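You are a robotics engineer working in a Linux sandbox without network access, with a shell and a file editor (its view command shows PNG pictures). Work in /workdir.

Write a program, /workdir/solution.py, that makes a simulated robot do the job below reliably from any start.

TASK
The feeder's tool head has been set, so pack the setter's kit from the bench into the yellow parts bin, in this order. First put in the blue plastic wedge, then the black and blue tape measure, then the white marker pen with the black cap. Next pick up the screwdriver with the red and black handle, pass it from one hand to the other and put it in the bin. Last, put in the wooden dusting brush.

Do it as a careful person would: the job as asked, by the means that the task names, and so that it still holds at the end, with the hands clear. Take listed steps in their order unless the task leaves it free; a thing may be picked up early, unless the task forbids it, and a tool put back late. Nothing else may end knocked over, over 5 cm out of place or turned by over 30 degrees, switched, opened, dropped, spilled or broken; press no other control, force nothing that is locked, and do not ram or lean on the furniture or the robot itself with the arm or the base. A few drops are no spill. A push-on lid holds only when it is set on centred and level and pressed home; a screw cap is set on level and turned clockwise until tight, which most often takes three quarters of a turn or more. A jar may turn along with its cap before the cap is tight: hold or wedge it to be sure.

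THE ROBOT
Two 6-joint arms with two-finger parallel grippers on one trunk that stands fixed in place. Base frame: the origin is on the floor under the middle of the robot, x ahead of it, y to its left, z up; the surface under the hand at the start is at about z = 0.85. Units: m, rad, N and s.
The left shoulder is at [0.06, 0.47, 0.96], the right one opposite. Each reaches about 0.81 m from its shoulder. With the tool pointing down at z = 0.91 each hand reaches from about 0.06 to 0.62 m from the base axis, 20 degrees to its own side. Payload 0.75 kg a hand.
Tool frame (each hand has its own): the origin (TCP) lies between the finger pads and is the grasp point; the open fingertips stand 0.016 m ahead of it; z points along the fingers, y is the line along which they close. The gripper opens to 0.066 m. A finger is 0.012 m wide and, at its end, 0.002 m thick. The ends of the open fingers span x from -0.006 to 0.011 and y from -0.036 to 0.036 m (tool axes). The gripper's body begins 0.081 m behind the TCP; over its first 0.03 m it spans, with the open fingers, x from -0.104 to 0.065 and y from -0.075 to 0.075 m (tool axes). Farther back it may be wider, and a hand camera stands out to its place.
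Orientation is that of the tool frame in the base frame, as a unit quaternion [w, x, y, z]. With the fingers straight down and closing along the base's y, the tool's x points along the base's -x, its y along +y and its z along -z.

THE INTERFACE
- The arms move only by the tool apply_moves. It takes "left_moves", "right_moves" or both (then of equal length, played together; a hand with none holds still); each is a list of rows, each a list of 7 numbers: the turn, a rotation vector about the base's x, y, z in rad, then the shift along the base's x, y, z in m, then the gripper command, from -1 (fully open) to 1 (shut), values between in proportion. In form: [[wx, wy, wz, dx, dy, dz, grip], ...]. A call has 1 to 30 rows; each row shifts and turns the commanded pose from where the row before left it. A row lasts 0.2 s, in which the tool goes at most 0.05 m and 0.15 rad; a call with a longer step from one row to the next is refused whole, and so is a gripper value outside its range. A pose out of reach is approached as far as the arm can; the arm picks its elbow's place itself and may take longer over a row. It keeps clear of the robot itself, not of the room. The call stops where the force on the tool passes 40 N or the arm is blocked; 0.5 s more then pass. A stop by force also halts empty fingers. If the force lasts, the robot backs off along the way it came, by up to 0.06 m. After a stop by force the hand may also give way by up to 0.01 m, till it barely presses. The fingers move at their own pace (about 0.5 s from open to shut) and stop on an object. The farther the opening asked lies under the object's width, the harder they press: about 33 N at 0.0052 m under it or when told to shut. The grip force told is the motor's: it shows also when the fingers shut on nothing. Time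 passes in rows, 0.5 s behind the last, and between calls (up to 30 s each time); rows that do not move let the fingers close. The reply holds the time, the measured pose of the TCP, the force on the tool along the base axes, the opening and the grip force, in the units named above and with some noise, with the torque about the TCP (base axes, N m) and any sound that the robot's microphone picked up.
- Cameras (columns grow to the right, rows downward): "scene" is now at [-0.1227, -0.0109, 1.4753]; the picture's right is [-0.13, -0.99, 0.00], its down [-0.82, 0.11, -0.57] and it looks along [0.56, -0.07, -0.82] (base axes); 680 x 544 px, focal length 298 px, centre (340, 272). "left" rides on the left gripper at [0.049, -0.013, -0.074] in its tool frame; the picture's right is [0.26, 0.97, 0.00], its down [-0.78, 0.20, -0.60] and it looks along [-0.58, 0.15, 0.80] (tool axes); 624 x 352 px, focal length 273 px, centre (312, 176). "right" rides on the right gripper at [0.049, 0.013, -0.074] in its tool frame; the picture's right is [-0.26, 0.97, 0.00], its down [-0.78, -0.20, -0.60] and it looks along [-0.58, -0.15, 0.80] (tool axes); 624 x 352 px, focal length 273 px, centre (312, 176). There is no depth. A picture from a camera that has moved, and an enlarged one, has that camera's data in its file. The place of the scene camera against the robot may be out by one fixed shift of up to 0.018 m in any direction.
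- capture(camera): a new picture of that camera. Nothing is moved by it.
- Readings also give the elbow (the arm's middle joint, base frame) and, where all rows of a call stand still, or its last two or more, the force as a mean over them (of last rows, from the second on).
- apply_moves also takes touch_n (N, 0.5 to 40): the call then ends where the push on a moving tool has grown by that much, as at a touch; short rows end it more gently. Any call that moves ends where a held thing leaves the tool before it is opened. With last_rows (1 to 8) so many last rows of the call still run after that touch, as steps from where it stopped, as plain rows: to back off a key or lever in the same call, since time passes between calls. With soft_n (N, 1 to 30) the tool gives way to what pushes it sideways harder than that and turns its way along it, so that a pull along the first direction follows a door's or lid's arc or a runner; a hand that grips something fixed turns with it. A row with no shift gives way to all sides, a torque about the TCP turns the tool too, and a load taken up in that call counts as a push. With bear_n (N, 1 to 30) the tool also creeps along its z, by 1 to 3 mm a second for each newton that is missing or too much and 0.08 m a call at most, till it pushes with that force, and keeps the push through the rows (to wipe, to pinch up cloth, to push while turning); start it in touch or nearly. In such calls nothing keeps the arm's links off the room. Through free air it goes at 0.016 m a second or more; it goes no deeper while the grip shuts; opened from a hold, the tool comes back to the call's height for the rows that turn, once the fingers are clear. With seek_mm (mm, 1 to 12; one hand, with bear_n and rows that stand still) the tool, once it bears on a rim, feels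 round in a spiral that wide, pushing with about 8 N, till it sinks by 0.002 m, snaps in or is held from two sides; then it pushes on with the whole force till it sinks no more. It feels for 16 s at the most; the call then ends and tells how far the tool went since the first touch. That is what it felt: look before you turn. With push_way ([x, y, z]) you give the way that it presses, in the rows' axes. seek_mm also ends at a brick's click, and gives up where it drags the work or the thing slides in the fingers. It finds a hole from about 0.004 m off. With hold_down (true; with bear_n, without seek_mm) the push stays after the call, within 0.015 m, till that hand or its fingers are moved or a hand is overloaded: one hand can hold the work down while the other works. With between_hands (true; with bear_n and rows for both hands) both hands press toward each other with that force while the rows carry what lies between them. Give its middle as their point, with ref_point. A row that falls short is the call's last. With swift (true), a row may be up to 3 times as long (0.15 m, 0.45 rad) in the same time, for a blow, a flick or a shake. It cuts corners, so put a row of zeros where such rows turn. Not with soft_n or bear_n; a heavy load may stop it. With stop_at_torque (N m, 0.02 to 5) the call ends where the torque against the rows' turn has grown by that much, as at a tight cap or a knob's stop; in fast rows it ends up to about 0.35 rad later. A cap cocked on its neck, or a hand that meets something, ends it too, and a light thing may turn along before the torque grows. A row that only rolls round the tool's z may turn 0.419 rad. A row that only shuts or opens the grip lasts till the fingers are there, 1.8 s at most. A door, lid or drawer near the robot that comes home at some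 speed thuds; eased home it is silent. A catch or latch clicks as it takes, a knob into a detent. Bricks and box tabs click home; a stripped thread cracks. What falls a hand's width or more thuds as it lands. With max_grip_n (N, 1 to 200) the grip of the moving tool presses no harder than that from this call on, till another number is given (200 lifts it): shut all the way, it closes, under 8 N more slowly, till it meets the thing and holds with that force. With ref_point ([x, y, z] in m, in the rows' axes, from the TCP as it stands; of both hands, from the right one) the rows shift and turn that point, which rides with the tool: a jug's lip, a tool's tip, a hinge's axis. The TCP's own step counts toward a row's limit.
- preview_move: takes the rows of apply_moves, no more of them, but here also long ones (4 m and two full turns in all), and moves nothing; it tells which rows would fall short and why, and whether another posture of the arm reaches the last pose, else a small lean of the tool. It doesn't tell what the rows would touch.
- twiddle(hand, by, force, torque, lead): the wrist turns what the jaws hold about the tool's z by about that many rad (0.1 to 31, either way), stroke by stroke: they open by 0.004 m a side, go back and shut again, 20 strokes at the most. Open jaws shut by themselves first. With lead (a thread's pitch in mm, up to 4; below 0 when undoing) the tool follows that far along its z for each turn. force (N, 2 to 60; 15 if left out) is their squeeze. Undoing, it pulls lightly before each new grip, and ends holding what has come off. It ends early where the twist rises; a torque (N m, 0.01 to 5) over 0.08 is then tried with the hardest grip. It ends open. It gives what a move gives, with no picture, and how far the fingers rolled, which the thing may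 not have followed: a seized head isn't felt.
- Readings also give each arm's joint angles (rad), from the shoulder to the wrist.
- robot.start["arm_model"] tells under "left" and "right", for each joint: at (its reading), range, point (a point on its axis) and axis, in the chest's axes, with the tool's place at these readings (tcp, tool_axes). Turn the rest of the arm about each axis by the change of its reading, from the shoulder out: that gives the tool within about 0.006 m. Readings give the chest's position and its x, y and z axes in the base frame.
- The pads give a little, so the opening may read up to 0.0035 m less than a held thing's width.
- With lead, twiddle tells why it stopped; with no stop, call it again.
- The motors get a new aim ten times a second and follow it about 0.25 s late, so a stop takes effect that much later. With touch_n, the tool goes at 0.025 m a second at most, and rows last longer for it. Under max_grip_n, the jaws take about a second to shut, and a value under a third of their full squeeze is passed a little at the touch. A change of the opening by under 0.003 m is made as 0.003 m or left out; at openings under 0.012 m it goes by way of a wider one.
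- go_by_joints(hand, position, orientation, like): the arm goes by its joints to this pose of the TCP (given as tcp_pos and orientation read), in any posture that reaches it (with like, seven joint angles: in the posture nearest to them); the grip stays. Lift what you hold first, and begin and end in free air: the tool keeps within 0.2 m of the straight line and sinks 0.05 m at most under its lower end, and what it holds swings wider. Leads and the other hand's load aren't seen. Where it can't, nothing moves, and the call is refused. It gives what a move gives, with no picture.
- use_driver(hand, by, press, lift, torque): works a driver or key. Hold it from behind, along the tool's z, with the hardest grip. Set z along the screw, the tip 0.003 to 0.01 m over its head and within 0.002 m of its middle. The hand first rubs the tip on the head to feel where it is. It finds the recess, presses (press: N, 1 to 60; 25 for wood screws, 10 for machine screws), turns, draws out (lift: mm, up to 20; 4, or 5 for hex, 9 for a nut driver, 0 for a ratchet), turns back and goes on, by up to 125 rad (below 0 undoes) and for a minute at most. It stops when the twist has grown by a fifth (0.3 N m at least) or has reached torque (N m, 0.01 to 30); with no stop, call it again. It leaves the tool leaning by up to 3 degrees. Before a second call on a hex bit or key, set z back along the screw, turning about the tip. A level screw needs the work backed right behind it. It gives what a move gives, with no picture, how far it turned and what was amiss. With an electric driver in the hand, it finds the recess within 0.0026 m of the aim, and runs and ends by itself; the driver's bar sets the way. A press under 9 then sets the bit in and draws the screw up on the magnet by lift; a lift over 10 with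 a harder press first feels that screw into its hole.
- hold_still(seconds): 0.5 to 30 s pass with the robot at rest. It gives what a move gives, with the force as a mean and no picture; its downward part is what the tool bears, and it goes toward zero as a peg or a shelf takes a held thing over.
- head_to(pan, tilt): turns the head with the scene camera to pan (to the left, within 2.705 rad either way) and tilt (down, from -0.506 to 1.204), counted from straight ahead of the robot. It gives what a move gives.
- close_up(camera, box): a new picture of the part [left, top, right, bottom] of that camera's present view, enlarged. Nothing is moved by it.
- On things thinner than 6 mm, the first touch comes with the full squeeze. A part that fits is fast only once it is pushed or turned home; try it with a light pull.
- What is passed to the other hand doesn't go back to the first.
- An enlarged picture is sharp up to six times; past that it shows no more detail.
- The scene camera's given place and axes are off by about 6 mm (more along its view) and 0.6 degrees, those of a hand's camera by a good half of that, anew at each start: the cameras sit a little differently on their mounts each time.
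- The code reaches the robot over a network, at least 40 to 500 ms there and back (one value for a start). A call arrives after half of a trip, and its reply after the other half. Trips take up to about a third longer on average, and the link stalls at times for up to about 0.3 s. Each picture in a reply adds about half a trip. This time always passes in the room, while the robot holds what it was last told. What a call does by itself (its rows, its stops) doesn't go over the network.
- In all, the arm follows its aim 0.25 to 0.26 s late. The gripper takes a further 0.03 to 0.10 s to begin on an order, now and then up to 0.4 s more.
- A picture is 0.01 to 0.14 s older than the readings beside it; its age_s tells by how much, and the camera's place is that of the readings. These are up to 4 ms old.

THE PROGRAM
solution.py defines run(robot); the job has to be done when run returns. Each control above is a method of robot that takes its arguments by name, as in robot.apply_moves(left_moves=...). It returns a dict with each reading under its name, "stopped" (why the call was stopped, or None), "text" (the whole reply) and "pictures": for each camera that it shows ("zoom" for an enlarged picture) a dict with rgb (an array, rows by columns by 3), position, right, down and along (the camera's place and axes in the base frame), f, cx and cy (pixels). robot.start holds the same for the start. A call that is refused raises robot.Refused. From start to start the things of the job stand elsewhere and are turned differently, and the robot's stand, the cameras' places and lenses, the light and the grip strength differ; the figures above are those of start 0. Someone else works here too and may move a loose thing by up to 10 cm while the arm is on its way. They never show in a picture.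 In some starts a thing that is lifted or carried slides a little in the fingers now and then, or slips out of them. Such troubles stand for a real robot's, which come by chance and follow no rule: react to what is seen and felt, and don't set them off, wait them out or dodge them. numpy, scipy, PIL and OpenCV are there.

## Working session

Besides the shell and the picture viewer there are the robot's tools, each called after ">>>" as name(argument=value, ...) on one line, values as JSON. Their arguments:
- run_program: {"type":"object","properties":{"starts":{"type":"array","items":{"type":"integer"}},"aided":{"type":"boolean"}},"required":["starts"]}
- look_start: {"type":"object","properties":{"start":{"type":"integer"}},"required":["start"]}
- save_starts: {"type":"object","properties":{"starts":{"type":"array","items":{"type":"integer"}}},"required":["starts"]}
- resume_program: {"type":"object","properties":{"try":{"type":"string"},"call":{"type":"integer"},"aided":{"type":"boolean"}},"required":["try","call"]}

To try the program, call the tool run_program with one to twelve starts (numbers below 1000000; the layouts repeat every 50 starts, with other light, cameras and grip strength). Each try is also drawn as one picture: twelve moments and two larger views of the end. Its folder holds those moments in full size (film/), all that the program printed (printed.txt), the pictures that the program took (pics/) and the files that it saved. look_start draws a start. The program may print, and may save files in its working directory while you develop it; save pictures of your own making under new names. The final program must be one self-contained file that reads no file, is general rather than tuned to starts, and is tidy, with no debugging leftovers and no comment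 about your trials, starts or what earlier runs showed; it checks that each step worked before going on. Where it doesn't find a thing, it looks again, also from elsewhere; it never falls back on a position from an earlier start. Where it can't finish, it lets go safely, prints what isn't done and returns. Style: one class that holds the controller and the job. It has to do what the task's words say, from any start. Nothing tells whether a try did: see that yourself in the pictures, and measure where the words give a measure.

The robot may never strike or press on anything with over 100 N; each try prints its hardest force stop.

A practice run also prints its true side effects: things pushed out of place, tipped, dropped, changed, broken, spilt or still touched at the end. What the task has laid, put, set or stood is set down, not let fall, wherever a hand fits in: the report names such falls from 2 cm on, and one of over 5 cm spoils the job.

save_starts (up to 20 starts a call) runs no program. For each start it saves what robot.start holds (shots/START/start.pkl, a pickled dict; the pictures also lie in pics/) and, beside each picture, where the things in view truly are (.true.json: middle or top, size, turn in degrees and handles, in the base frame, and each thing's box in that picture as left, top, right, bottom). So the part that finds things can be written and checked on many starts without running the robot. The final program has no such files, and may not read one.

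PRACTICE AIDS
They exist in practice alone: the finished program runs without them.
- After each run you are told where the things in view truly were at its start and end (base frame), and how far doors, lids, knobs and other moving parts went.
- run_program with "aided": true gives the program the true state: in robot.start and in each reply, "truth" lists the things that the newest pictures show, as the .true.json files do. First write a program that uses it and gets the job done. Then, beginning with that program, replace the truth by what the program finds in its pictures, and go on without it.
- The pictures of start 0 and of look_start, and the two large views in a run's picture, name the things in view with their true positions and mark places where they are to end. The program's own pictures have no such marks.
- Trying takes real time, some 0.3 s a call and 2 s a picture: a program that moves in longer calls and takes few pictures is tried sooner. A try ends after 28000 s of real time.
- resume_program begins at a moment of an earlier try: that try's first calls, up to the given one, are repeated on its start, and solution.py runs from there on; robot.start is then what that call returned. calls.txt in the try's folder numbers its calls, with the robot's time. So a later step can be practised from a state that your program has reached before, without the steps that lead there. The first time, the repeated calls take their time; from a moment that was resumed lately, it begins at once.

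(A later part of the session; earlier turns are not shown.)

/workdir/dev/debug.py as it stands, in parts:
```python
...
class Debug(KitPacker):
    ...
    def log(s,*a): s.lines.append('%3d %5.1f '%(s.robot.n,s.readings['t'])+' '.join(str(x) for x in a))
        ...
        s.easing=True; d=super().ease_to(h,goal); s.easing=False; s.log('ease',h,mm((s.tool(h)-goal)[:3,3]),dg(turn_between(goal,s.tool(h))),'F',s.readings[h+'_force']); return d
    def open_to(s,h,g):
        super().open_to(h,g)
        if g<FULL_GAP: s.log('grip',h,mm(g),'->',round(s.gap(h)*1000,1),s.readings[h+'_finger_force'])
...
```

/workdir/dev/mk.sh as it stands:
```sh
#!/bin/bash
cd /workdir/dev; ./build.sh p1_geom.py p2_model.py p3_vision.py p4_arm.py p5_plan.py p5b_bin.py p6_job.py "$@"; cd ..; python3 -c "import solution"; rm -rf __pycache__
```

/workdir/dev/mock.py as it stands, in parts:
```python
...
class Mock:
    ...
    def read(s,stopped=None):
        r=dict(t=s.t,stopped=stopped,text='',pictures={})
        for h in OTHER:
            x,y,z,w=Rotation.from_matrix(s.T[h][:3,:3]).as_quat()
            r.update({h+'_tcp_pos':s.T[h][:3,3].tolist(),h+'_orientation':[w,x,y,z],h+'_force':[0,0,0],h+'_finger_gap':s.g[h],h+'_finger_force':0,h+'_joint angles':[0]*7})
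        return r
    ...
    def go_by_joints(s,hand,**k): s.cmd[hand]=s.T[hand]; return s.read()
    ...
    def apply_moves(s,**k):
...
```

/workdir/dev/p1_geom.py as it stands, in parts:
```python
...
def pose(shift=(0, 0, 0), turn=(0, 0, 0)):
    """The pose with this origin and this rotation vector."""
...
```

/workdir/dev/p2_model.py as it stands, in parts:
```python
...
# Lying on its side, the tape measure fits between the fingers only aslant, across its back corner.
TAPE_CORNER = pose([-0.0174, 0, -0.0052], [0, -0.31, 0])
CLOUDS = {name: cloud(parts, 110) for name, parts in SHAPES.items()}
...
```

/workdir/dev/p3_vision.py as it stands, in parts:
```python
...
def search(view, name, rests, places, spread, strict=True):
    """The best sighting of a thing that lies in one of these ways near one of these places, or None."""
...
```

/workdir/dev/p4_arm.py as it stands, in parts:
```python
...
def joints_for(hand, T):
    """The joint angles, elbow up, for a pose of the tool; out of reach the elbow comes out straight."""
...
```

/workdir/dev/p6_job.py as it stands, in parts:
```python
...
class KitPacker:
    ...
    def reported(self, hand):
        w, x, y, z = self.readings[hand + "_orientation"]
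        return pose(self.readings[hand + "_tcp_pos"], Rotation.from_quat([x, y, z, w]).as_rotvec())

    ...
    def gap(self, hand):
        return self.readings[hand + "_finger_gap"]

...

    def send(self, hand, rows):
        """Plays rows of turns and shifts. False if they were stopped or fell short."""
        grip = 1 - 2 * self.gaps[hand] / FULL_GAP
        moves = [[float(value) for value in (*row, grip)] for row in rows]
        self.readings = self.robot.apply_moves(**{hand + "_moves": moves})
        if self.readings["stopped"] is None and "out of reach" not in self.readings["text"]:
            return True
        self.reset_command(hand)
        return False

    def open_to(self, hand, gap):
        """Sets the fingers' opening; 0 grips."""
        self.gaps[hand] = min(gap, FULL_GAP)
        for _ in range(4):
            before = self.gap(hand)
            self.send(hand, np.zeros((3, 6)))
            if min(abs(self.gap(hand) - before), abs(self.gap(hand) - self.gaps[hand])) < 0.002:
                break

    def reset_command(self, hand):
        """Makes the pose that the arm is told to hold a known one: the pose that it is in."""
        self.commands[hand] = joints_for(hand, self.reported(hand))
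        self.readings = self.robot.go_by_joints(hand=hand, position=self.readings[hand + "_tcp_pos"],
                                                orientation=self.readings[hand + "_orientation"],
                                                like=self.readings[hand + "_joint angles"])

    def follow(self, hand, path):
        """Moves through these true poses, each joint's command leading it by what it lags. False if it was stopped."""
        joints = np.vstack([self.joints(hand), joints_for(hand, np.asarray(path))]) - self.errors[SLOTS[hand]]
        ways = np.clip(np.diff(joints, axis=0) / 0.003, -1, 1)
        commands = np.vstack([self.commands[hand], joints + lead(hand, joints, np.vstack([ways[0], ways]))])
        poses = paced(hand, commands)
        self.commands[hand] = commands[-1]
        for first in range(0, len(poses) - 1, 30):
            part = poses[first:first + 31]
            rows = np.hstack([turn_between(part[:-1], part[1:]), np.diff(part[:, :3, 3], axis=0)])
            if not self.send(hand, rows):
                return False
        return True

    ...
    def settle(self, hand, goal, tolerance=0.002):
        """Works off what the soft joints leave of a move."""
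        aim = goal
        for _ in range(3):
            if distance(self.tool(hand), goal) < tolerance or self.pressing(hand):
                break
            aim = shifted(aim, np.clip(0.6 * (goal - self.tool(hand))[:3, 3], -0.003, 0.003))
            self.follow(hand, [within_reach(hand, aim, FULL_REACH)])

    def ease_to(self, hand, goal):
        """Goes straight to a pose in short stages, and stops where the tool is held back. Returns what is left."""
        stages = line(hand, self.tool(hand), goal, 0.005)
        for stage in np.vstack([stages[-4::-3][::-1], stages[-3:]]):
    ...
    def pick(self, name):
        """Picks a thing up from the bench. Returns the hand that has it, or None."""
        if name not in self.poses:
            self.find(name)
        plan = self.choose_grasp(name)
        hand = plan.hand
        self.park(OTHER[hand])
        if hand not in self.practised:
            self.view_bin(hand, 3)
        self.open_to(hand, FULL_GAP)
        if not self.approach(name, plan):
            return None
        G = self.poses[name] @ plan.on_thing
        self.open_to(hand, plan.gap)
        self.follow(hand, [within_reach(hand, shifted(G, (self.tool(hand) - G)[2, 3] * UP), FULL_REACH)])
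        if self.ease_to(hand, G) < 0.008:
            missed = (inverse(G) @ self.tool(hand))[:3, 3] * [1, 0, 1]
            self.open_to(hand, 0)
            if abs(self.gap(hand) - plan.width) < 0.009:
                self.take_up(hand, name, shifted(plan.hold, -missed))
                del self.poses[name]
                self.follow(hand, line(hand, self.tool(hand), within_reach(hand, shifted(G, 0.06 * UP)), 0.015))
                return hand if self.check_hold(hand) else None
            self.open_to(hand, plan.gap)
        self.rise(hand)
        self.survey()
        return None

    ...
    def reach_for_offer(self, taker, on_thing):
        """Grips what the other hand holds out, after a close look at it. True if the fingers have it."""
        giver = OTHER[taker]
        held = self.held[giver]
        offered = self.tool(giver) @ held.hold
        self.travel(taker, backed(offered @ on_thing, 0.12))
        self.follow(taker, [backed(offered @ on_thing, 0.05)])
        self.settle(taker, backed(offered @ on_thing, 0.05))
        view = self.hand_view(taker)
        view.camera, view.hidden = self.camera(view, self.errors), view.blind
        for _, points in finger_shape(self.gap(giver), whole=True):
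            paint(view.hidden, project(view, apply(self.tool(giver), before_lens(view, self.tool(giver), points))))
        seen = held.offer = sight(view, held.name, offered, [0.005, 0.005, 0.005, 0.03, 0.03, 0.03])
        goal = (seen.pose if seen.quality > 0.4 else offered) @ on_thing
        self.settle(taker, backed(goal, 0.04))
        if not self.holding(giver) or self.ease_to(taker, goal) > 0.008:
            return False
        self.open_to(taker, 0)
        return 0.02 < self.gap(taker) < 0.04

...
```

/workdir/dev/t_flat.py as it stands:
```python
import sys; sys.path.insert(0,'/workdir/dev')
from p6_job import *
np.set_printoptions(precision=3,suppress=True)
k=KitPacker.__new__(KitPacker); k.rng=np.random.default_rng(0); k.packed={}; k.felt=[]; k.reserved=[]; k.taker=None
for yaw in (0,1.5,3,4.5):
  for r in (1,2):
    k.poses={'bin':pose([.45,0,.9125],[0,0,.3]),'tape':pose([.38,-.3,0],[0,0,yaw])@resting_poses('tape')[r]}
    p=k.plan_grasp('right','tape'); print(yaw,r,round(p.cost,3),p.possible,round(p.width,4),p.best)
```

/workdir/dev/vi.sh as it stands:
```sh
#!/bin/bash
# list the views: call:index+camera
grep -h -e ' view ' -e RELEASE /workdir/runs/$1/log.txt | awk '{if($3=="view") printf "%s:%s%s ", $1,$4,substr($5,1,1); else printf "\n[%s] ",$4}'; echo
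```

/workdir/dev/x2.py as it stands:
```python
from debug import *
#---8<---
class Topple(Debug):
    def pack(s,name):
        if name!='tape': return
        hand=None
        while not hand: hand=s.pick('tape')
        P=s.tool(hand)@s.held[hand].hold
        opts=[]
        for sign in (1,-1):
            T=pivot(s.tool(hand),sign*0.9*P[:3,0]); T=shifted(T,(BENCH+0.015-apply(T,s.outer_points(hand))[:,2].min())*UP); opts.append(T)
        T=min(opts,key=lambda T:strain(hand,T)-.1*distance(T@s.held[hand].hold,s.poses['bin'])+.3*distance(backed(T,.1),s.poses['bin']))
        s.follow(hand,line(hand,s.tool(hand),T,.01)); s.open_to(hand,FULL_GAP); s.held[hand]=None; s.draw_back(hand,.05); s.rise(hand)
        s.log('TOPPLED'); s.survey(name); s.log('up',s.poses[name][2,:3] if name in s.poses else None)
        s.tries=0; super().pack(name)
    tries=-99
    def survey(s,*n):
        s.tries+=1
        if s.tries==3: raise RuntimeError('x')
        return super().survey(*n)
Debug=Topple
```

>>> run_program(starts=[5,0,9,18], aided=true)

```text
start 5: the program ran to its end; ended at 198 s after 102 calls; force stops 0; side effects: none; picture: runs/026_start5/film.png
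truly, at the start (base frame, m): pile wedge middle [0.559, 0.401, 0.861], turned 109.0 degrees; parts bin middle [0.525, 0.027, 0.912], turned 68.0 degrees; tape measure middle [0.303, -0.287, 0.883], turned -43.0 degrees; marker pen middle [0.446, 0.284, 0.859], turned -124.0 degrees; cross screwdriver middle [0.457, -0.138, 0.865], turned 179.0 degrees; dusting brush middle [0.592, 0.223, 0.873], turned 133.0 degrees; pile ticket middle [0.58, -0.4, 0.85], its own corners [[0.545, -0.335, 0.85], [0.539, -0.461, 0.85], [0.615, -0.465, 0.85], [0.621, -0.339, 0.851]], 100% lying open; ticket pad middle [0.6, -0.57, 0.855], turned -86.0 degrees
truly, at the end (base frame, m): pile wedge middle [0.559, 0.401, 0.861], turned 109.0 degrees; parts bin middle [0.525, 0.027, 0.912], turned 68.0 degrees; tape measure middle [0.341, -0.337, 0.866], turned -107.0 degrees; marker pen middle [0.446, 0.284, 0.859], turned -124.0 degrees; cross screwdriver middle [0.457, -0.138, 0.865], turned 179.0 degrees; dusting brush middle [0.592, 0.223, 0.873], turned 133.0 degrees
Stopped: x. Not packed: blue wedge, tape measure, marker pen, screwdriver, dusting brush
packed 0 pick 6 lost 0 setdown 0 stop: 0 cpu 62

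start 0: the program ran to its end; ended at 193 s after 99 calls; force stops 0; side effects: none; picture: runs/026_start0/film.png
truly, at the start (base frame, m): pile wedge middle [0.396, 0.224, 0.861], turned 5.0 degrees; parts bin middle [0.402, -0.069, 0.912], turned 25.0 degrees; tape measure middle [0.366, -0.259, 0.883], turned -43.0 degrees; marker pen middle [0.26, 0.243, 0.859], turned -126.0 degrees; cross screwdriver middle [0.367, -0.378, 0.865], turned 179.0 degrees; dusting brush middle [0.535, 0.206, 0.873], turned -85.0 degrees
truly, at the end (base frame, m): pile wedge middle [0.396, 0.224, 0.861], turned 5.0 degrees; parts bin middle [0.402, -0.066, 0.912], turned 26.0 degrees; tape measure middle [0.405, -0.135, 0.87], turned -158.0 degrees; marker pen middle [0.26, 0.243, 0.859], turned -126.0 degrees; cross screwdriver middle [0.367, -0.378, 0.865], turned 179.0 degrees; dusting brush middle [0.535, 0.206, 0.873], turned -85.0 degrees; pile ticket middle [0.53, -0.5, 0.85], its own corners [[0.495, -0.435, 0.85], [0.489, -0.562, 0.85], [0.565, -0.566, 0.85], [0.571, -0.439, 0.851]], 100% lying open; pile ticket middle [0.53, -0.35, 0.85], its own corners [[0.49, -0.288, 0.85], [0.494, -0.415, 0.85], [0.57, -0.412, 0.851], [0.566, -0.285, 0.85]], 100% lying open; wiping cloth middle [0.567, 0.498, 0.851], its own corners [[0.461, 0.618, 0.851], [0.464, 0.381, 0.851], [0.665, 0.381, 0.851], [0.662, 0.618, 0.851]], 100% lying open
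packed 1 pick 2 lost 0 setdown 0 stop: 0 cpu 51

start 9: the program ran to its end; ended at 219 s after 122 calls; force stops 0; side effects: none; picture: runs/026_start9/film.png
truly, at the start (base frame, m): pile wedge middle [0.512, 0.211, 0.861], turned -99.0 degrees; parts bin middle [0.512, -0.066, 0.912], turned 102.0 degrees; tape measure middle [0.411, -0.39, 0.883], turned -4.0 degrees; marker pen middle [0.378, 0.325, 0.859], turned 78.0 degrees; cross screwdriver middle [0.513, -0.309, 0.865], turned -93.0 degrees; dusting brush middle [0.553, 0.345, 0.873], turned -32.0 degrees
truly, at the end (base frame, m): pile wedge middle [0.512, 0.211, 0.861], turned -99.0 degrees; parts bin middle [0.512, -0.066, 0.912], turned 102.0 degrees; tape measure middle [0.573, -0.02, 0.87], turned 85.0 degrees; marker pen middle [0.378, 0.325, 0.859], turned 78.0 degrees; cross screwdriver middle [0.513, -0.309, 0.865], turned -93.0 degrees; dusting brush middle [0.553, 0.345, 0.873], turned -32.0 degrees
packed 1 pick 3 lost 1 setdown 0 stop: 1 cpu 66

start 18: the program ran to its end; ended at 179 s after 104 calls; force stops 0; side effects: none; picture: runs/026_start18/film.png
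truly, at the start (base frame, m): pile wedge middle [0.447, 0.345, 0.861], turned -173.0 degrees; parts bin middle [0.51, -0.132, 0.912], turned -142.0 degrees; tape measure middle [0.301, -0.348, 0.883], turned -81.0 degrees; marker pen middle [0.401, 0.201, 0.859], turned -78.0 degrees; cross screwdriver middle [0.451, -0.428, 0.865], turned 97.0 degrees; dusting brush middle [0.554, 0.185, 0.873], turned 122.0 degrees; wiping cloth middle [0.617, 0.498, 0.851], its own corners [[0.511, 0.618, 0.851], [0.514, 0.381, 0.851], [0.715, 0.381, 0.851], [0.712, 0.618, 0.851]], 100% lying open
truly, at the end (base frame, m): pile wedge middle [0.447, 0.345, 0.861], turned -173.0 degrees; parts bin middle [0.51, -0.132, 0.912], turned -142.0 degrees; tape measure middle [0.518, -0.186, 0.87], turned 82.0 degrees; marker pen middle [0.401, 0.201, 0.859], turned -78.0 degrees; cross screwdriver middle [0.451, -0.428, 0.865], turned 97.0 degrees; dusting brush middle [0.554, 0.185, 0.873], turned 122.0 degrees
packed 1 pick 4 lost 0 setdown 0 stop: 0 cpu 53
```

```bash
cd /workdir; for k in 5 0 9 18; do echo == $k;  cat runs/026_start$k/log.txt | grep 'grip right 0\|ease\|PLAN grasp right\|LOST\|hold tape\|stop\|INSP\|REL\|TOPP\|discover tape T\|REJ' | sed -n '/TOPP/,$p'| cut -c1-105 | head -22; done; dev/vi.sh 026_start5
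```

```text
== 5
 41  76.5 TOPPLED
 44  79.7   discover tape True
 44  79.7 PLAN grasp right tape c64 True [0] [-17.1  -0. ] [-20  33] [156.4  42.  -15.6]
 58 113.9 ease right [ 0 -1  1] [ 0.3 -0.2  0.1] F [1.3, -0.2, 7.0]
 59 115.8 grip right 0 -> 0.0 22.8
 65 122.3   fuse tape q0.96 sh1.00 chi32 REJECT err [-32  20] 23.6
 65 122.3   discover tape True
 65 122.3 PLAN grasp right tape c63 True [-2] [-24.2   0.4] [-17  34] [151.8  48.4 -21.7]
 78 139.6 ease right [0 0 1] [ 0.4 -0.2  0.3] F [1.1, 0.7, 6.7]
 79 141.4 grip right 0 -> 0.0 22.7
 85 148.5   discover tape True
 85 148.5 PLAN grasp right tape c63 True [-1] [-23.5  -0.4] [-18  33] [152.2  47.1 -20.4]
 89 158.1   fuse tape q0.94 sh1.00 chi89 REJECT err [-21  20] 29.6
 89 158.1   discover tape True
 89 158.1 PLAN grasp right tape c71 True [0] [19.6  0.2] [-1 20] [157.2  13.8  -0.5]
== 0
 41  84.8 TOPPLED
 49  93.6   discover tape True
 49  93.6 PLAN grasp right tape c33 True [0] [-42.3   3. ] [-27 -61] [173.1  26.6  -3.1]
 62 133.9 ease right [-1  0  1] [ 0.2 -0.1 -0.1] F [-3.5, -4.2, 5.0]
 64 136.9 grip right 0 -> 63.6 33.0
 66 138.2 hold tape q0.78 moved [ 0 -1  0] [-0.1  0.6 -0. ] gap 63.6 ERR [-10   1 -12] yaw 0 slope -0/90
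 68 144.9 hold tape q0.78 moved [0 0 0] [ 0.2 -0.3 -0.2] gap 63.3 ERR [ 7 14 -4] yaw -0 slope -44/103
 85 163.0 ease right [1 0 1] [ 0.2 -0.1 -0.1] F [-17.0, -19.4, -1.6]
 86 163.0 hold tape q0.60 moved [-1  0  0] [-0.3 -0.5  0.4] gap 63.3 ERR [ 5 13 -2] yaw -1 slope -26/93
 87 163.0 RELEASE tape lowest 0 middle 9 balance 9
 99 192.2 INSPECT tape True tap[-11   4   3] | fell 9 tilt 90
== 9
 40  78.5 TOPPLED
 43  81.1   discover tape True
 43  81.1 PLAN grasp right tape c28 True [1] [-12.1   0.4] [ 29 -56] [-22.6  -4.4 -28.3]
 57 114.2 ease right [1 1 1] [ 0.1  0.  -0.2] F [2.4, 1.7, 8.1]
 59 116.8 grip right 0 -> 60.5 31.6
 60 116.8    stop: stopped in row 3 (right hand): the held thing left the tool; the commanded pose is now
 61 119.9 LOST right
 65 124.4   discover tape True
 65 124.4 PLAN grasp right tape c28 True [2] [-8.8  0.2] [ 27 -55] [-34.5 -11.1 -25.2]
 80 158.6 ease right [0 0 1] [ 0.2 -0.2  0.2] F [-4.5, 0.0, 4.7]
 82 161.3 grip right 0 -> 60.8 31.4
 84 162.6 hold tape q0.81 moved [1 1 1] [-0.1 -0.6  0. ] gap 60.8 ERR [ 2  5 -2] yaw 0 slope -0/90
 86 167.9 hold tape q0.75 moved [0 0 0] [-0.  -0.2  0.1] gap 60.8 ERR [-3  1 -4] yaw 0 slope 19/127
107 187.1 ease right [1 1 6] [ 0.5 -0.8 -0.1] F [-7.4, -8.5, -9.9]
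108 187.1 hold tape q0.64 moved [ 0  1 -1] [ 0.1 -1.5 -0.3] gap 60.5 ERR [-4  3 -4] yaw -1 slope 10/118
109 187.1 RELEASE tape lowest 7 middle 17 balance 17
122 218.3 INSPECT tape True tap[-4  0 14] | fell 17 tilt 90
== 18
 44  82.3 TOPPLED
 47  86.0   discover tape True
 47  86.0 PLAN grasp right tape c27 True [0] [1.4 0.1] [16 48] [-15.8   1.9  13.9]
 51 112.3   fuse tape q0.61 sh1.00 chi177 REJECT err [-8 -1] 1.1
 51 112.3   discover tape True
 51 112.3 PLAN grasp right tape c23 True [1] [-10.   -0.2] [24 48] [42.4  2.7 11. ]
 65 127.9 ease right [-1  0  2] [-0.  -0.5 -0.3] F [1.2, -0.8, 7.7]
 67 130.4 grip right 0 -> 61.4 33.0
 69 131.6 hold tape q0.97 moved [2 0 0] [-0.1 -1.1 -0.2] gap 61.4 ERR [ 7  6 -3] yaw 0 slope 1/91
 72 140.4 hold tape q0.91 moved [0 0 0] [0.  0.4 0.1] gap 61.4 ERR [-4 -1 -4] yaw -1 slope -12/110
 90 154.7 ease right [0 1 2] [ 0.5 -0.5  0.3] F [22.8, 18.7, 2.8]
 91 154.7 hold tape q0.62 moved [-3  0  0] [ 0.1 -0.6  0. ] gap 61.1 ERR [-6 -1 -2] yaw -1 slope -0/99
 92 154.7 RELEASE tape lowest 2 middle 5 balance 5
104 179.0 INSPECT tape True tap[-7 -4  3] | fell 5 tilt 90
6:0s 7:1s 8:2s 11:3r 14:4r 17:5r 20:6s 21:7r 23:8r 35:9r 43:10s 44:11s 47:12s 48:13r 50:14r 64:15s 65:16s 68:17s 69:18r 71:19r 84:20s 85:21s 88:22s 89:23r 92:24s 93:25r 96:26r 99:27r 101:28r 
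```

```bash
cd /workdir/dev; python3 - <<'E'
s=open('p6_job.py').read()
s=s.replace('''    def send(self, hand, rows):''','''    def send(self, hand, rows, **options):''')
s=s.replace('''self.robot.apply_moves(**{hand + "_moves": moves})''','''self.robot.apply_moves(**{hand + "_moves": moves}, **options)''')
s=s.replace('''    def open_to(self, hand, gap):
        """Sets the fingers' opening; 0 grips."""
''','''    def open_to(self, hand, gap, **options):
        """Sets the fingers' opening, and waits till they have come to rest."""
''')
s=s.replace('''            self.send(hand, np.zeros((3, 6)))
            if min(abs(self.gap(hand) - before), abs(self.gap(hand) - self.gaps[hand])) < 0.002:
                break
''','''            self.send(hand, np.zeros((3, 6)), **options)
            if min(abs(self.gap(hand) - before), abs(self.gap(hand) - self.gaps[hand])) < 0.002:
                break

    def grip(self, hand):
        """Shuts the fingers: gently till they have met the thing, then with their full force."""
        for newtons in (7, 200):
            self.open_to(hand, 0, max_grip_n=newtons)
''')
s=s.replace("            self.open_to(hand, 0)\n","            self.grip(hand)\n").replace("        self.open_to(taker, 0)\n","        self.grip(taker)\n")
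open('p6_job.py','w').write(s)
s=open('debug.py').read()
s=s.replace('''    def open_to(s,h,g):
        super().open_to(h,g)''','''    def open_to(s,h,g,**k):
        super().open_to(h,g,**k)''')
open('debug.py','w').write(s)
E
grep -n "def apply_moves" mock.py; ./mk.sh debug.py x2.py
```

```text
73:    def apply_moves(s,**k):
```

>>> run_program(starts=[5,55,3], aided=true)

```text
start 5: the program ran to its end; ended at 235 s after 140 calls; force stops 0; side effects: tape measure was dropped, not set down; tape measure was let fall 11 cm into its place; picture: runs/027_start5/film.png
truly, at the start (base frame, m): pile wedge middle [0.559, 0.401, 0.861], turned 109.0 degrees; parts bin middle [0.525, 0.027, 0.912], turned 68.0 degrees; tape measure middle [0.303, -0.287, 0.883], turned -43.0 degrees; marker pen middle [0.446, 0.284, 0.859], turned -124.0 degrees; cross screwdriver middle [0.457, -0.138, 0.865], turned 179.0 degrees; dusting brush middle [0.592, 0.223, 0.873], turned 133.0 degrees; pile ticket middle [0.58, -0.4, 0.85], its own corners [[0.545, -0.335, 0.85], [0.539, -0.461, 0.85], [0.615, -0.465, 0.85], [0.621, -0.339, 0.851]], 100% lying open; ticket pad middle [0.6, -0.57, 0.855], turned -86.0 degrees
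truly, at the end (base frame, m): pile wedge middle [0.559, 0.401, 0.861], turned 109.0 degrees; parts bin middle [0.524, 0.024, 0.912], turned 68.0 degrees; tape measure middle [0.448, 0.002, 0.888], turned 162.0 degrees; marker pen middle [0.446, 0.284, 0.859], turned -124.0 degrees; cross screwdriver middle [0.457, -0.138, 0.865], turned 179.0 degrees; dusting brush middle [0.592, 0.223, 0.873], turned 133.0 degrees
Stopped: x. Not packed: blue wedge, tape measure, marker pen, screwdriver, dusting brush
packed 0 pick 7 lost 1 setdown 0 stop: 3 cpu 70

start 55: the program ran to its end; ended at 294 s after 157 calls; force stops 0; side effects: none; picture: runs/027_start55/film.png
truly, at the start (base frame, m): pile wedge middle [0.559, 0.401, 0.861], turned 109.0 degrees; parts bin middle [0.525, 0.027, 0.912], turned 68.0 degrees; tape measure middle [0.303, -0.287, 0.883], turned -43.0 degrees; marker pen middle [0.446, 0.284, 0.859], turned -124.0 degrees; cross screwdriver middle [0.457, -0.138, 0.865], turned 179.0 degrees; dusting brush middle [0.592, 0.223, 0.873], turned 133.0 degrees
truly, at the end (base frame, m): pile wedge middle [0.559, 0.401, 0.861], turned 109.0 degrees; parts bin middle [0.525, 0.027, 0.912], turned 68.0 degrees; tape measure middle [0.49, 0.04, 0.87], turned -112.0 degrees; marker pen middle [0.446, 0.284, 0.859], turned -124.0 degrees; cross screwdriver middle [0.457, -0.138, 0.865], turned 179.0 degrees; dusting brush middle [0.592, 0.223, 0.873], turned 133.0 degrees
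packed 1 pick 6 lost 0 setdown 0 stop: 2 cpu 68

start 3: the program ran to its end; ended at 337 s after 131 calls; force stops 0; side effects: tape measure was dropped, not set down; tape measure was let fall 5 cm into its place; picture: runs/027_start3/film.png
truly, at the start (base frame, m): pile wedge middle [0.461, 0.193, 0.861], turned 12.0 degrees; parts bin middle [0.562, -0.006, 0.912], turned -107.0 degrees; tape measure middle [0.349, -0.178, 0.883], turned 138.0 degrees; marker pen middle [0.471, 0.29, 0.859], turned -28.0 degrees; cross screwdriver middle [0.5, -0.435, 0.865], turned 83.0 degrees; dusting brush middle [0.633, 0.207, 0.873], turned 79.0 degrees
truly, at the end (base frame, m): pile wedge middle [0.461, 0.193, 0.861], turned 12.0 degrees; parts bin middle [0.562, -0.006, 0.912], turned -107.0 degrees; tape measure middle [0.328, -0.186, 0.866], turned 74.0 degrees; marker pen middle [0.471, 0.29, 0.859], turned -28.0 degrees; cross screwdriver middle [0.5, -0.435, 0.865], turned 83.0 degrees; dusting brush middle [0.633, 0.207, 0.873], turned 79.0 degrees
Stopped: x. Not packed: blue wedge, tape measure, marker pen, screwdriver, dusting brush
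packed 0 pick 8 lost 1 setdown 0 stop: 2 cpu 115
```

```bash
cd /workdir; for k in 5 55 3; do echo == $k;  cat runs/027_start$k/log.txt | grep 'grip right 0\|grip left 0\|ease\|LOST\|hold tape\|stop\|INSP\|REL\|TOPP\|text' | sed -n '/TOPP/,$p'| cut -c1-125 | head -26; done; dev/vi.sh 027_start5;  dev/vi.sh 027_start3
```

```text
== 5
 42  80.2 TOPPLED
 65 127.2 ease right [-1 -1 -1] [ 0.1 -0.  -0.1] F [1.2, 1.6, 6.8]
 67 129.3    stop: stopped in row 3 (right hand): the held thing left the tool; the commanded pose is now the
 69 132.9 grip right 0 -> 0.0 23.1
 70 134.2 grip right 0 -> 0.0 22.4
 94 167.3 ease right [-1 -1  1] [ 0.3 -0.1  0.1] F [2.0, 1.8, 6.6]
 96 170.5 grip right 0 -> 57.1 7.4
 97 170.5    stop: stopped in row 3 (right hand): the held thing left the tool; the commanded pose is now the
 98 173.1 grip right 0 -> 0.0 22.5
121 207.2 ease right [-1  0  0] [ 0.1  0.  -0. ] F [1.3, 2.1, 6.4]
123 210.1 grip right 0 -> 59.7 7.2
124 211.4 grip right 0 -> 59.2 27.9
126 212.7 hold tape q0.89 moved [0 1 1] [-0.2 -1.6  0.2] gap 59.2 ERR [ 0 -3 -1] yaw -0 slope 1/90
128 217.8 hold tape q0.92 moved [0 0 0] [-0.1  0.3  0. ] gap 59.2 ERR [-1 -1 -6] yaw 1 slope -63/101
136 224.5    stop: stopped in row 1 (right hand): the held thing left the tool; the commanded pose is now the
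136 224.5    text: heard: thud
138 228.2 ease right [ -3  -3 101] [ 9.9 -8.2 -1.3] F [22.1, 22.5, 5.7]
138 228.2 LOST right
== 55
 42  89.6 TOPPLED
 59 130.8 ease right [0 0 1] [ 0.2 -0.2  0.2] F [-1.2, 1.9, 7.6]
 61 134.3 grip right 0 -> 58.5 9.1
 62 134.3    stop: stopped in row 3 (right hand): the held thing left the tool; the commanded pose is now the
 63 136.9 grip right 0 -> 0.0 24.2
 84 166.1 ease right [0 1 0] [ 0.3 -0.2 -0.1] F [-7.6, -8.7, 2.8]
 85 166.1    stop: stopped in row 1 (right hand): the held thing left the tool; the commanded pose is now the
 87 171.2 grip right 0 -> 0.5 0.1
 88 172.6 grip right 0 -> 0.5 0.0
121 236.3 ease right [-1 -1  1] [0.  0.2 0.1] F [-9.3, -5.8, 3.8]
123 239.6 grip right 0 -> 60.6 9.1
124 241.0 grip right 0 -> 60.3 31.2
126 242.5 hold tape q0.84 moved [-1  1  1] [-0.  -1.9 -0. ] gap 60.3 ERR [-4 -6  1] yaw 0 slope 2/91
128 248.1 hold tape q0.75 moved [0 0 0] [-0.1  0.3  0. ] gap 60.3 ERR [-3  6 -9] yaw 3 slope -65/103
143 264.9 ease right [ 0 -1 -1] [-0.  -0.1 -0.2] F [-10.7, -10.3, 0.1]
144 264.9 hold tape q0.63 moved [-1  0  0] [-0.1  2.2 -0. ] gap 60.1 ERR [-2  2 -7] yaw 1 slope -48/103
145 264.9 RELEASE tape lowest 10 middle 24 balance 24
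157 293.5 INSPECT tape True tap[-6 -7  5] | fell 21 tilt 90
== 3
 57 141.8 TOPPLED
 73 186.4 ease right [-1  0 -1] [ 0.1 -0.2 -0.1] F [0.9, 2.4, 5.5]
 75 189.6 grip right 0 -> 60.1 9.3
 76 190.9 grip right 0 -> 59.4 31.3
 77 190.9    stop: stopped in row 3 (right hand): the held thing left the tool; the commanded pose is now the
 78 193.3    stop: stopped (right hand): the held thing left the tool; the commanded pose is now the measured
 78 194.2 LOST right
112 301.2 ease right [ 3  3 71] [0.9 1.7 2.1] F [0.6, 1.5, -8.8]
128 330.4 ease right [ 2  2 59] [0.4 1.9 2.3] F [1.3, 2.8, -8.8]
6:0s 7:1s 8:2s 11:3r 14:4r 17:5r 20:6s 21:7r 23:8r 36:9r 44:10s 45:11s 48:12s 49:13r 51:14r 54:15s 55:16r 57:17r 75:18s 76:19s 79:20s 80:21r 83:22s 84:23r 86:24r 103:25s 104:26s 107:27s 108:28r 111:29s 112:30r 114:31r 126:32r 128:33r 129:34s 
6:0s 7:1s 8:2s 11:3l 14:4l 17:5l 21:6s 22:7l 27:8r 30:9r 33:10r 36:11s 37:12r 39:13r 52:14r 59:15s 60:16s 63:17s 64:18r 66:19r 81:20s 82:21s 85:22s 86:23r 88:24r 91:25r 95:26s 96:27r 98:28r 101:29s 102:30r 105:31s 106:32r 108:33r 116:34s 117:35s 120:36s 121:37r 123:38r 
```

```bash
cd /workdir; awk '$1>=102 && $1<=128' runs/027_start3/log.txt | grep -v 'fuse \(bin\|scr\|mar\|wed\|bru\)' | cut -c1-135
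```

```text
102 277.7 view 30 right
102 277.7   fuse tape q0.72 sh1.00 chi237 REJECT err [-6  4] -0.4
102 277.7   fuse tape q0.72 sh1.00 chi1  err [-10  -4] -0.8
102 277.7   discover tape True
102 277.7 PICK tape
102 277.7 PLAN grasp right tape c52 True [0] [-24.6  -0. ] [-25 -41] [159.2  -1.5 -11.5]
102 277.7 PLAN grasp left tape c72 True [0] [45.8 -0.8] [-18 -19] [-44.  -17.9  42.1]
105 292.3 view 31 scene
106 292.3 view 32 right
106 292.3   fuse tape q0.68 sh1.00 chi1  err [-9 -4] -0.8
108 294.5 view 33 right
108 294.5   fuse tape q0.64 sh1.00 chi7  err [-9 -4] -0.2
108 294.5   discover tape True
111 300.2       stage z 932 [0 2 7] [0.4 0.4 0.9] F [-2.6, 1.7, 3.9] lag 7 d 353
112 301.2       stage z 940 [0 1 7] [-0.   1.1  0.7] F [0.6, 1.5, -8.8] lag -9 d 358
112 301.2 ease right [ 3  3 71] [0.9 1.7 2.1] F [0.6, 1.5, -8.8]
114 303.4 SURVEY
116 307.0 view 34 scene
117 307.0 view 35 scene
117 307.0   fuse tape q0.89 sh1.00 chi0  err [-9 -4] -0.3
117 307.0 PICK tape
117 307.0 PLAN grasp right tape c52 True [0] [-30.8  -0.1] [-25 -41] [157.3   4.3 -11.8]
117 307.0 PLAN grasp left tape c72 True [1] [45.8 -0.3] [-20 -19] [-41.7 -19.2  43.4]
120 318.3 view 36 scene
121 318.3 view 37 right
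121 318.3   fuse tape q0.66 sh1.00 chi1  err [-9 -4] -0.2
121 318.3   discover tape True
123 322.5 view 38 right
123 322.5   fuse tape q0.62 sh0.99 chi3  err [-9 -4] -0.1
123 322.5   discover tape True
126 328.6       stage z 935 [-2  0  4] [-0.   1.1  0.6] F [-11.0, -4.0, -0.9] lag 3 d 343
127 329.5       stage z 920 [0 1 8] [0.3 0.8 1. ] F [-0.2, -0.2, 6.6] lag 8 d 335
128 330.4       stage z 929 [0 0 5] [0.  0.8 0.8] F [1.3, 2.8, -8.8] lag -10 d 342
128 330.4 ease right [ 2  2 59] [0.4 1.9 2.3] F [1.3, 2.8, -8.8]
```

```bash
cd /workdir; cat > dev/t_lag.py <<'E'
import sys,glob,re,collections
import numpy as np
for d in [x for a in sys.argv[1:] for x in sorted(glob.glob('/workdir/runs/%s_start*'%a))]:
    seq=[]; out=[]; kind=''
    for l in open(d+'/log.txt'):
        if 'PLAN grasp' in l: kind='g'
        if 'PLAN place' in l: kind='p'
        if 'PLAN pass' in l: kind='x'
        if 'PLAN SETD' in l: kind='s'
        m=re.search(r'stage z (\d+) \[(.*?)\].*F \[(.*?)\] lag (-?\d+) d (\d+)',l)
        if m: seq.append((int(m[4]),int(m[5]),float(m[3].split(',')[2]),int(m[2].split()[2])))
        elif ' ease ' in l and seq:
            a=np.array(seq); free=a[:max(len(a)-4,1)]
            if kind=='g' or kind=='p': out.append('%s%d:%d/%d'%(kind,a[0,1]//10,free[:,0].max(),free[:,3].max()))
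            seq=[]
    print(d[-11:],*out)
E
python3 dev/t_lag.py 018 021 025 027
```

```text
018_start10 g52:-1/-1 p56:-1/2 g27:1/0 p56:-4/-2 g35:2/2 g34:3/3 p57:-1/1 g43:0/0 p57:-2/-1 g53:-2/-2 p57:-3/1
018_start11 g51:-1/-1 p57:-5/-1 g43:1/1 p56:-3/-1 g49:-2/-1 p57:-5/0 g56:-3/2 p57:-7/-1 g58:-9/-8 p57:-5/-1
018_start12 g38:1/1 p57:5/30 g43:0/0 g57:-1/1 p57:0/2 g48:-3/-3 p57:-12/-5 g35:1/1 p56:-2/0 g47:-2/4 g47:-1/0 g45:1/1 p56:-4/0 g54:-4/2 p57:1/7
018_start14 g38:1/1 g56:-2/-2 p56:-2/-1 g33:1/1 p56:-4/-2 g46:-1/-1 p57:-4/2 g39:3/3 p57:-5/1 g52:-2/-1 g57:-5/2 p57:-3/4
018_start15 g42:0/0 p57:-5/0 g30:1/0 p57:-8/-1 g34:0/0 g32:0/0 p57:-2/0 g42:0/0 p57:-4/-2 g52:0/1 p57:-3/1
/018_start5 g48:-2/-1 g34:1/1 p57:-2/1 g35:2/2 p57:-12/-2 p57:-10/0 g45:0/0 p57:-5/0 g55:-2/-2 p57:-5/4 g47:-2/3 p57:-3/1
/018_start7 g33:0/0 p56:-2/-2 g42:0/0 p57:-11/-5 g57:-11/1 p57:-7/-7 p57:-9/-6 g34:-1/-1 p57:-5/-1 g45:0/0 p56:-6/-3 g58:-5/-1 p57:-2/-1
/018_start8 g48:-1/-1 p57:-4/-2 g37:1/1 p57:-4/-2 g42:1/1 p56:-3/1 g46:-1/-1 p57:-5/0 g58:-28/1 p57:0/3
021_start12 g38:0/0 p57:-1/0 g47:0/0 p57:-11/-2 g36:1/1 p57:-1/0 g52:-3/-2 p56:-2/0 g54:-1/1 p57:0/0
021_start13 g35:0/0 g57:-5/-2 p56:-4/2 g31:3/2 p57:-3/3 g41:-1/-1 g57:-7/-5 p56:-2/-1 g41:0/0 p57:-8/-1 p57:-9/0 g57:-27/-2 g51:-1/-1 p57:-4/3
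021_start16 g50:-2/0 p56:-1/-1 g49:-1/-1 p57:-8/0 g42:0/0 p56:-2/3 g37:1/1 p57:-3/1 g57:-3/2 g57:-10/-10 p57:0/2
021_start17 g43:-1/-1 p57:-4/1 g50:0/0 p57:-8/-3 g44:-1/-1 p57:-5/1 g43:1/1 p57:-7/0 g57:-4/0 p57:-5/4
021_start18 g24:1/0 p57:-6/2 g31:1/0 p56:-8/0 g58:-7/-2 p57:-3/-1 g41:-1/-1 p57:-5/0 g45:-3/-2 p57:-6/4 g55:-3/-3 p57:-5/0
021_start19 g53:-1/0 p57:-2/2 g47:-1/-1 g58:-3/-3 p57:-8/0 g35:1/1 p57:-3/1 g53:-2/-2 p57:-4/2 g48:-2/-2 p57:-5/-1
/021_start5 g48:-2/-2 p57:-3/0 g34:1/1 g57:-3/1 p57:-9/-1 g44:0/1 p57:-5/-1 g54:-1/-1 p57:-5/1 g57:-10/1 g57:-14/0 p57:-3/0
/021_start9 g54:-1/-1 g54:-2/3 p57:-1/5 g38:1/1 p57:-9/-2 g38:0/0 g55:-2/1 p57:-1/1 g51:-3/-2 p57:-4/1 p57:-5/1 p57:-6/-1 g44:-2/-1 g57:-19/8 g57:-14/5 p57:-4/5
025_start13 g32:1/1 g30:2/1 p57:-5/-2
/025_start3 g43:-2/-2 g43:-1/-1 p57:-10/-4
/025_start5 g36:2/2 g30:0/-1 g30:3/3 g27:0/0 g35:1/1
/027_start3 g44:0/0 g43:-1/-1 g35:7/7 g34:3/4
/027_start5 g35:1/1 g34:1/1 g39:0/0 g42:1/1 p57:-14/-6
027_start55 g35:1/1 g29:1/1 g33:2/2 g41:1/1 p57:-8/0
```

```bash
cd /workdir/dev; python3 - <<'E'
s=open('p6_job.py').read()
s=s.replace('''    def send(self, hand, rows, **options):''','''    def send(self, hand, rows):''')
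s=s.replace('''self.robot.apply_moves(**{hand + "_moves": moves}, **options)''','''self.robot.apply_moves(**{hand + "_moves": moves})''')
s=s.replace('''    def open_to(self, hand, gap, **options):
        """Sets the fingers' opening, and waits till they have come to rest."""
''','''    def open_to(self, hand, gap):
        """Sets the fingers' opening, and waits till they have come to rest; 0 grips."""
''')
s=s.replace("np.zeros((3, 6)), **options)","np.zeros((3, 6)))")
a=s.index("    def grip(self, hand):"); b=s.index("    def reset_command")
s=s[:a]+s[b:]
s=s.replace("self.grip(hand)","self.open_to(hand, 0)").replace("self.grip(taker)","self.open_to(taker, 0)")
a=s.index("        self.commands[hand] = joints_for(hand, self.reported(hand))"); b=s.index("    def follow(")
s=s[:a]+'''        for _ in range(3):
            self.commands[hand] = joints_for(hand, self.reported(hand))
            self.readings = self.robot.go_by_joints(hand=hand, position=self.readings[hand + "_tcp_pos"],
                                                    orientation=self.readings[hand + "_orientation"],
                                                    like=self.readings[hand + "_joint angles"])
            if self.readings["stopped"] is None:
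                break

'''+s[b:]
open('p6_job.py','w').write(s)
s=open('p2_model.py').read()
s=s.replace("pose([-0.0174, 0, -0.0052], [0, -0.31, 0])","pose([-0.014, 0, -0.0035], [0, -0.26, 0])")
open('p2_model.py','w').write(s)
s=open('x2.py').read()
s=s.replace("s.tries==3","s.tries==4")
open('x2.py','w').write(s)
E
python3 t_flat.py | head -3; ./mk.sh debug.py x2.py
```

```text
0 1 0.019 True 0.0638 [-0.     0.071  0.001 -0.425 -0.029 -0.048 -2.82   0.012  0.017]
0 2 0.019 True 0.0638 [-0.002  0.078  0.003 -0.283 -0.029 -0.049 -3.3    0.015  0.011]
1.5 1 0.019 True 0.0638 [ 0.001  0.059 -0.    -0.533 -0.029 -0.049 -2.837  0.017  0.026]
```

>>> run_program(starts=[5,55,3,59], aided=true)

```text
start 5: the program ran to its end; ended at 189 s after 96 calls; force stops 0; side effects: none; picture: runs/028_start5/film.png
truly, at the start (base frame, m): pile wedge middle [0.559, 0.401, 0.861], turned 109.0 degrees; parts bin middle [0.525, 0.027, 0.912], turned 68.0 degrees; tape measure middle [0.303, -0.287, 0.883], turned -43.0 degrees; marker pen middle [0.446, 0.284, 0.859], turned -124.0 degrees; cross screwdriver middle [0.457, -0.138, 0.865], turned 179.0 degrees; dusting brush middle [0.592, 0.223, 0.873], turned 133.0 degrees; pile ticket middle [0.58, -0.4, 0.85], its own corners [[0.545, -0.335, 0.85], [0.539, -0.461, 0.85], [0.615, -0.465, 0.85], [0.621, -0.339, 0.851]], 100% lying open; ticket pad middle [0.6, -0.57, 0.855], turned -86.0 degrees
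truly, at the end (base frame, m): pile wedge middle [0.559, 0.401, 0.861], turned 109.0 degrees; parts bin middle [0.525, 0.027, 0.912], turned 68.0 degrees; tape measure middle [0.49, 0.017, 0.87], turned -165.0 degrees; marker pen middle [0.446, 0.284, 0.859], turned -124.0 degrees; cross screwdriver middle [0.457, -0.138, 0.865], turned 179.0 degrees; dusting brush middle [0.592, 0.223, 0.873], turned 133.0 degrees
The tape measure slipped out of the fingers into the bin.
packed 1 pick 2 lost 1 setdown 0 stop: 1 cpu 61

start 55: the program ran to its end; ended at 195 s after 96 calls; force stops 0; side effects: none; picture: runs/028_start55/film.png
truly, at the start (base frame, m): pile wedge middle [0.559, 0.401, 0.861], turned 109.0 degrees; parts bin middle [0.525, 0.027, 0.912], turned 68.0 degrees; tape measure middle [0.303, -0.287, 0.883], turned -43.0 degrees; marker pen middle [0.446, 0.284, 0.859], turned -124.0 degrees; cross screwdriver middle [0.457, -0.138, 0.865], turned 179.0 degrees; dusting brush middle [0.592, 0.223, 0.873], turned 133.0 degrees
truly, at the end (base frame, m): pile wedge middle [0.559, 0.401, 0.861], turned 109.0 degrees; parts bin middle [0.525, 0.027, 0.912], turned 68.0 degrees; tape measure middle [0.487, 0.043, 0.87], turned -112.0 degrees; marker pen middle [0.446, 0.284, 0.859], turned -124.0 degrees; cross screwdriver middle [0.457, -0.138, 0.865], turned 179.0 degrees; dusting brush middle [0.592, 0.223, 0.873], turned 133.0 degrees
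packed 1 pick 2 lost 0 setdown 0 stop: 0 cpu 48

start 3: the program ran to its end; ended at 278 s after 133 calls; force stops 0; side effects: none; picture: runs/028_start3/film.png
truly, at the start (base frame, m): pile wedge middle [0.461, 0.193, 0.861], turned 12.0 degrees; parts bin middle [0.562, -0.006, 0.912], turned -107.0 degrees; tape measure middle [0.349, -0.178, 0.883], turned 138.0 degrees; marker pen middle [0.471, 0.29, 0.859], turned -28.0 degrees; cross screwdriver middle [0.5, -0.435, 0.865], turned 83.0 degrees; dusting brush middle [0.633, 0.207, 0.873], turned 79.0 degrees
truly, at the end (base frame, m): pile wedge middle [0.461, 0.193, 0.861], turned 12.0 degrees; parts bin middle [0.562, -0.006, 0.912], turned -107.0 degrees; tape measure middle [0.532, 0.031, 0.87], turned -98.0 degrees; marker pen middle [0.471, 0.29, 0.859], turned -28.0 degrees; cross screwdriver middle [0.5, -0.435, 0.865], turned 83.0 degrees; dusting brush middle [0.633, 0.207, 0.873], turned 79.0 degrees
packed 1 pick 4 lost 0 setdown 0 stop: 1 cpu 80

start 59: the program ran to its end; ended at 186 s after 97 calls; force stops 0; side effects: none; picture: runs/028_start59/film.png
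truly, at the start (base frame, m): pile wedge middle [0.512, 0.211, 0.861], turned -99.0 degrees; parts bin middle [0.512, -0.066, 0.912], turned 102.0 degrees; tape measure middle [0.411, -0.39, 0.883], turned -4.0 degrees; marker pen middle [0.378, 0.325, 0.859], turned 78.0 degrees; cross screwdriver middle [0.513, -0.309, 0.865], turned -93.0 degrees; dusting brush middle [0.553, 0.345, 0.873], turned -32.0 degrees
truly, at the end (base frame, m): pile wedge middle [0.512, 0.211, 0.861], turned -99.0 degrees; parts bin middle [0.512, -0.066, 0.912], turned 102.0 degrees; tape measure middle [0.575, -0.019, 0.87], turned 86.0 degrees; marker pen middle [0.378, 0.325, 0.859], turned 78.0 degrees; cross screwdriver middle [0.513, -0.309, 0.865], turned -93.0 degrees; dusting brush middle [0.553, 0.345, 0.873], turned -32.0 degrees
packed 1 pick 2 lost 0 setdown 0 stop: 0 cpu 49
```

```bash
cd /workdir; for k in 5 55 3 59; do echo == $k;  cat runs/028_start$k/log.txt | grep 'grip right 0\|grip left 0\|ease\|LOST\|hold tape\|stop\|INSP\|REL\|TOPP\|text' | sed -n '/TOPP/,$p'| cut -c1-110 | head -14; done; grep -B9 -A4 'stop:' runs/028_start5/log.txt | cut -c1-130
```

```text
== 5
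 41  78.4 TOPPLED
 58 116.4 ease right [0 0 1] [0.1 0.1 0.1] F [-4.0, -5.1, 4.5]
 60 119.1 grip right 0 -> 58.8 28.2
 62 120.4 hold tape q0.78 moved [-1  0  0] [-0.4  0.6  0.2] gap 58.8 ERR [ 3 -3 -2] yaw 1 slope -1/91
 64 126.0 hold tape q0.83 moved [0 0 0] [ 0.1  0.2 -0.1] gap 58.8 ERR [ 1  3 -6] yaw 1 slope -61/99
 83 142.9    stop: stopped in row 1 (right hand): the held thing left the tool; the commanded pose is now the
 84 145.5 ease right [-1  0 -1] [-0.3  0.5  0.1] F [2.1, 1.9, 5.8]
 84 145.5 LOST right
 96 189.2 INSPECT tape True tap[ 0 -4  3] | fell -870 tilt 90
== 55
 41  92.9 TOPPLED
 58 135.5 ease right [0 0 1] [ 0.1 -0.  -0.1] F [-7.4, -8.4, 2.0]
 60 138.6 grip right 0 -> 60.6 32.6
 62 139.9 hold tape q0.83 moved [0 0 1] [-0.3  0.5  0.1] gap 60.6 ERR [ 2 -5 -1] yaw 0 slope -1/91
 64 146.5 hold tape q0.85 moved [0 0 0] [ 0.1  0.1 -0.1] gap 60.6 ERR [-2  6 -7] yaw 1 slope -59/98
 82 166.3 ease right [-1  0  0] [-0.1  0.  -0. ] F [1.2, 2.2, -10.1]
 83 166.3 hold tape q0.84 moved [0 0 0] [-0.1  0.5  0. ] gap 60.6 ERR [-1  5 -6] yaw 0 slope -40/100
 84 166.3 RELEASE tape lowest 17 middle 30 balance 30
 96 194.5 INSPECT tape True tap[ 0 -7  3] | fell 28 tilt 90
== 3
 56 136.1 TOPPLED
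 73 177.8 ease right [0 1 1] [ 0.3 -0.1  0. ] F [-7.9, -10.9, 2.8]
 75 180.7 grip right 0 -> 63.0 32.5
 77 181.9 hold tape q0.91 moved [1 1 0] [ 0.  -0.9 -0.2] gap 63.0 ERR [ 5 -5 -4] yaw 0 slope 0/89
 78 181.9    stop: stopped in row 10 (right hand): the held thing left the tool; the commanded pose is now th
 78 181.9    text: heard: thud
 99 229.6 ease right [1 1 1] [ 0.1 -0.2  0.2] F [-9.2, -6.9, 4.2]
100 231.1 grip right 0 -> 64.8 33.2
102 232.6 hold tape q0.66 moved [5 1 2] [-0.3 -0.6  0.3] gap 64.8 ERR [-2 -6 -6] yaw 1 slope -1/90
104 236.7 hold tape q0.55 moved [-2 -2  0] [ 0.5  2.1 -0.4] gap 64.1 ERR [ -2  -6 -10] yaw 4 slope -4/71
119 251.6 ease right [ 0  0 -1] [ 0.   0.1 -0. ] F [-20.4, -23.6, -2.7]
120 251.6 hold tape q0.64 moved [3 2 1] [-0.6 -1.5  0.4] gap 64.1 ERR [ 0 -4 -9] yaw 1 slope -21/81
121 251.6 RELEASE tape lowest 8 middle 19 balance 19
133 277.7 INSPECT tape True tap[-6 -3  3] | fell 15 tilt 90
== 59
 40  85.2 TOPPLED
 57 123.9 ease right [0 1 1] [ 0.2 -0.3  0.3] F [2.2, 0.9, 7.4]
 59 127.0 grip right 0 -> 61.4 32.7
 61 128.3 hold tape q0.85 moved [-1  1  1] [-0.3 -0.2  0.1] gap 61.4 ERR [ 5  5 -1] yaw 1 slope -0/90
 63 134.4 hold tape q0.81 moved [0 0 0] [ 0.  -0.2  0. ] gap 61.4 ERR [-3  5 -2] yaw 1 slope 19/126
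 82 152.9 ease right [1 1 2] [ 0.3 -0.4  0.4] F [19.5, 19.6, 5.6]
 83 152.9 hold tape q0.64 moved [1 0 0] [ 0.1  0.4 -0.3] gap 61.4 ERR [-2  5 -2] yaw 1 slope 9/119
 84 152.9 RELEASE tape lowest 2 middle 12 balance 12
 97 185.7 INSPECT tape True tap[-7  4 12] | fell 15 tilt 90
 74 135.6       stage z 996 [ 0 -1 -3] [-0.5 -0.  -0. ] F [-7.7, -6.9, -2.7] lag -10 d 577
 75 136.5       stage z 982 [-2 -2 -5] [-0.5  0.4  0.1] F [-23.0, -21.1, -9.2] lag -15 d 579
 76 137.4       stage z 967 [-2 -3 -5] [-0.7  0.2 -0.1] F [-22.6, -22.9, -7.8] lag -15 d 581
 77 138.2       stage z 952 [-1 -1 -5] [-0.7  0.3 -0. ] F [-23.5, -22.7, -7.9] lag -15 d 583
 78 139.1       stage z 937 [-2 -1 -6] [-0.5  0.5  0.2] F [-24.3, -23.7, -7.0] lag -16 d 586
 79 140.1       stage z 932 [-1 -2 -5] [-0.6  0.2  0.1] F [-23.7, -23.6, -6.0] lag -15 d 587
 80 140.9       stage z 927 [ 0 -1 -5] [-0.4  0.1 -0.2] F [-18.2, -17.8, -4.7] lag -14 d 588
 81 141.8       stage z 922 [-1  0 -5] [-0.4  0.4  0.1] F [-24.3, -23.5, -7.7] lag -15 d 589
 82 142.9       stage z 925 [ 1  1 -1] [-0.4  0.1 -0. ] F [-1.5, -0.2, -10.7] lag -46 d 589
 83 142.9    stop: stopped in row 1 (right hand): the held thing left the tool; the commanded pose is now the
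 84 145.5       stage z 924 [-1  0 -2] [-0.3  0.5  0.1] F [2.1, 1.9, 5.8] lag -4 d 589
 84 145.5 ease right [-1  0 -1] [-0.3  0.5  0.1] F [2.1, 1.9, 5.8]
 84 145.5 LOST right
 85 147.1 SURVEY tape
```

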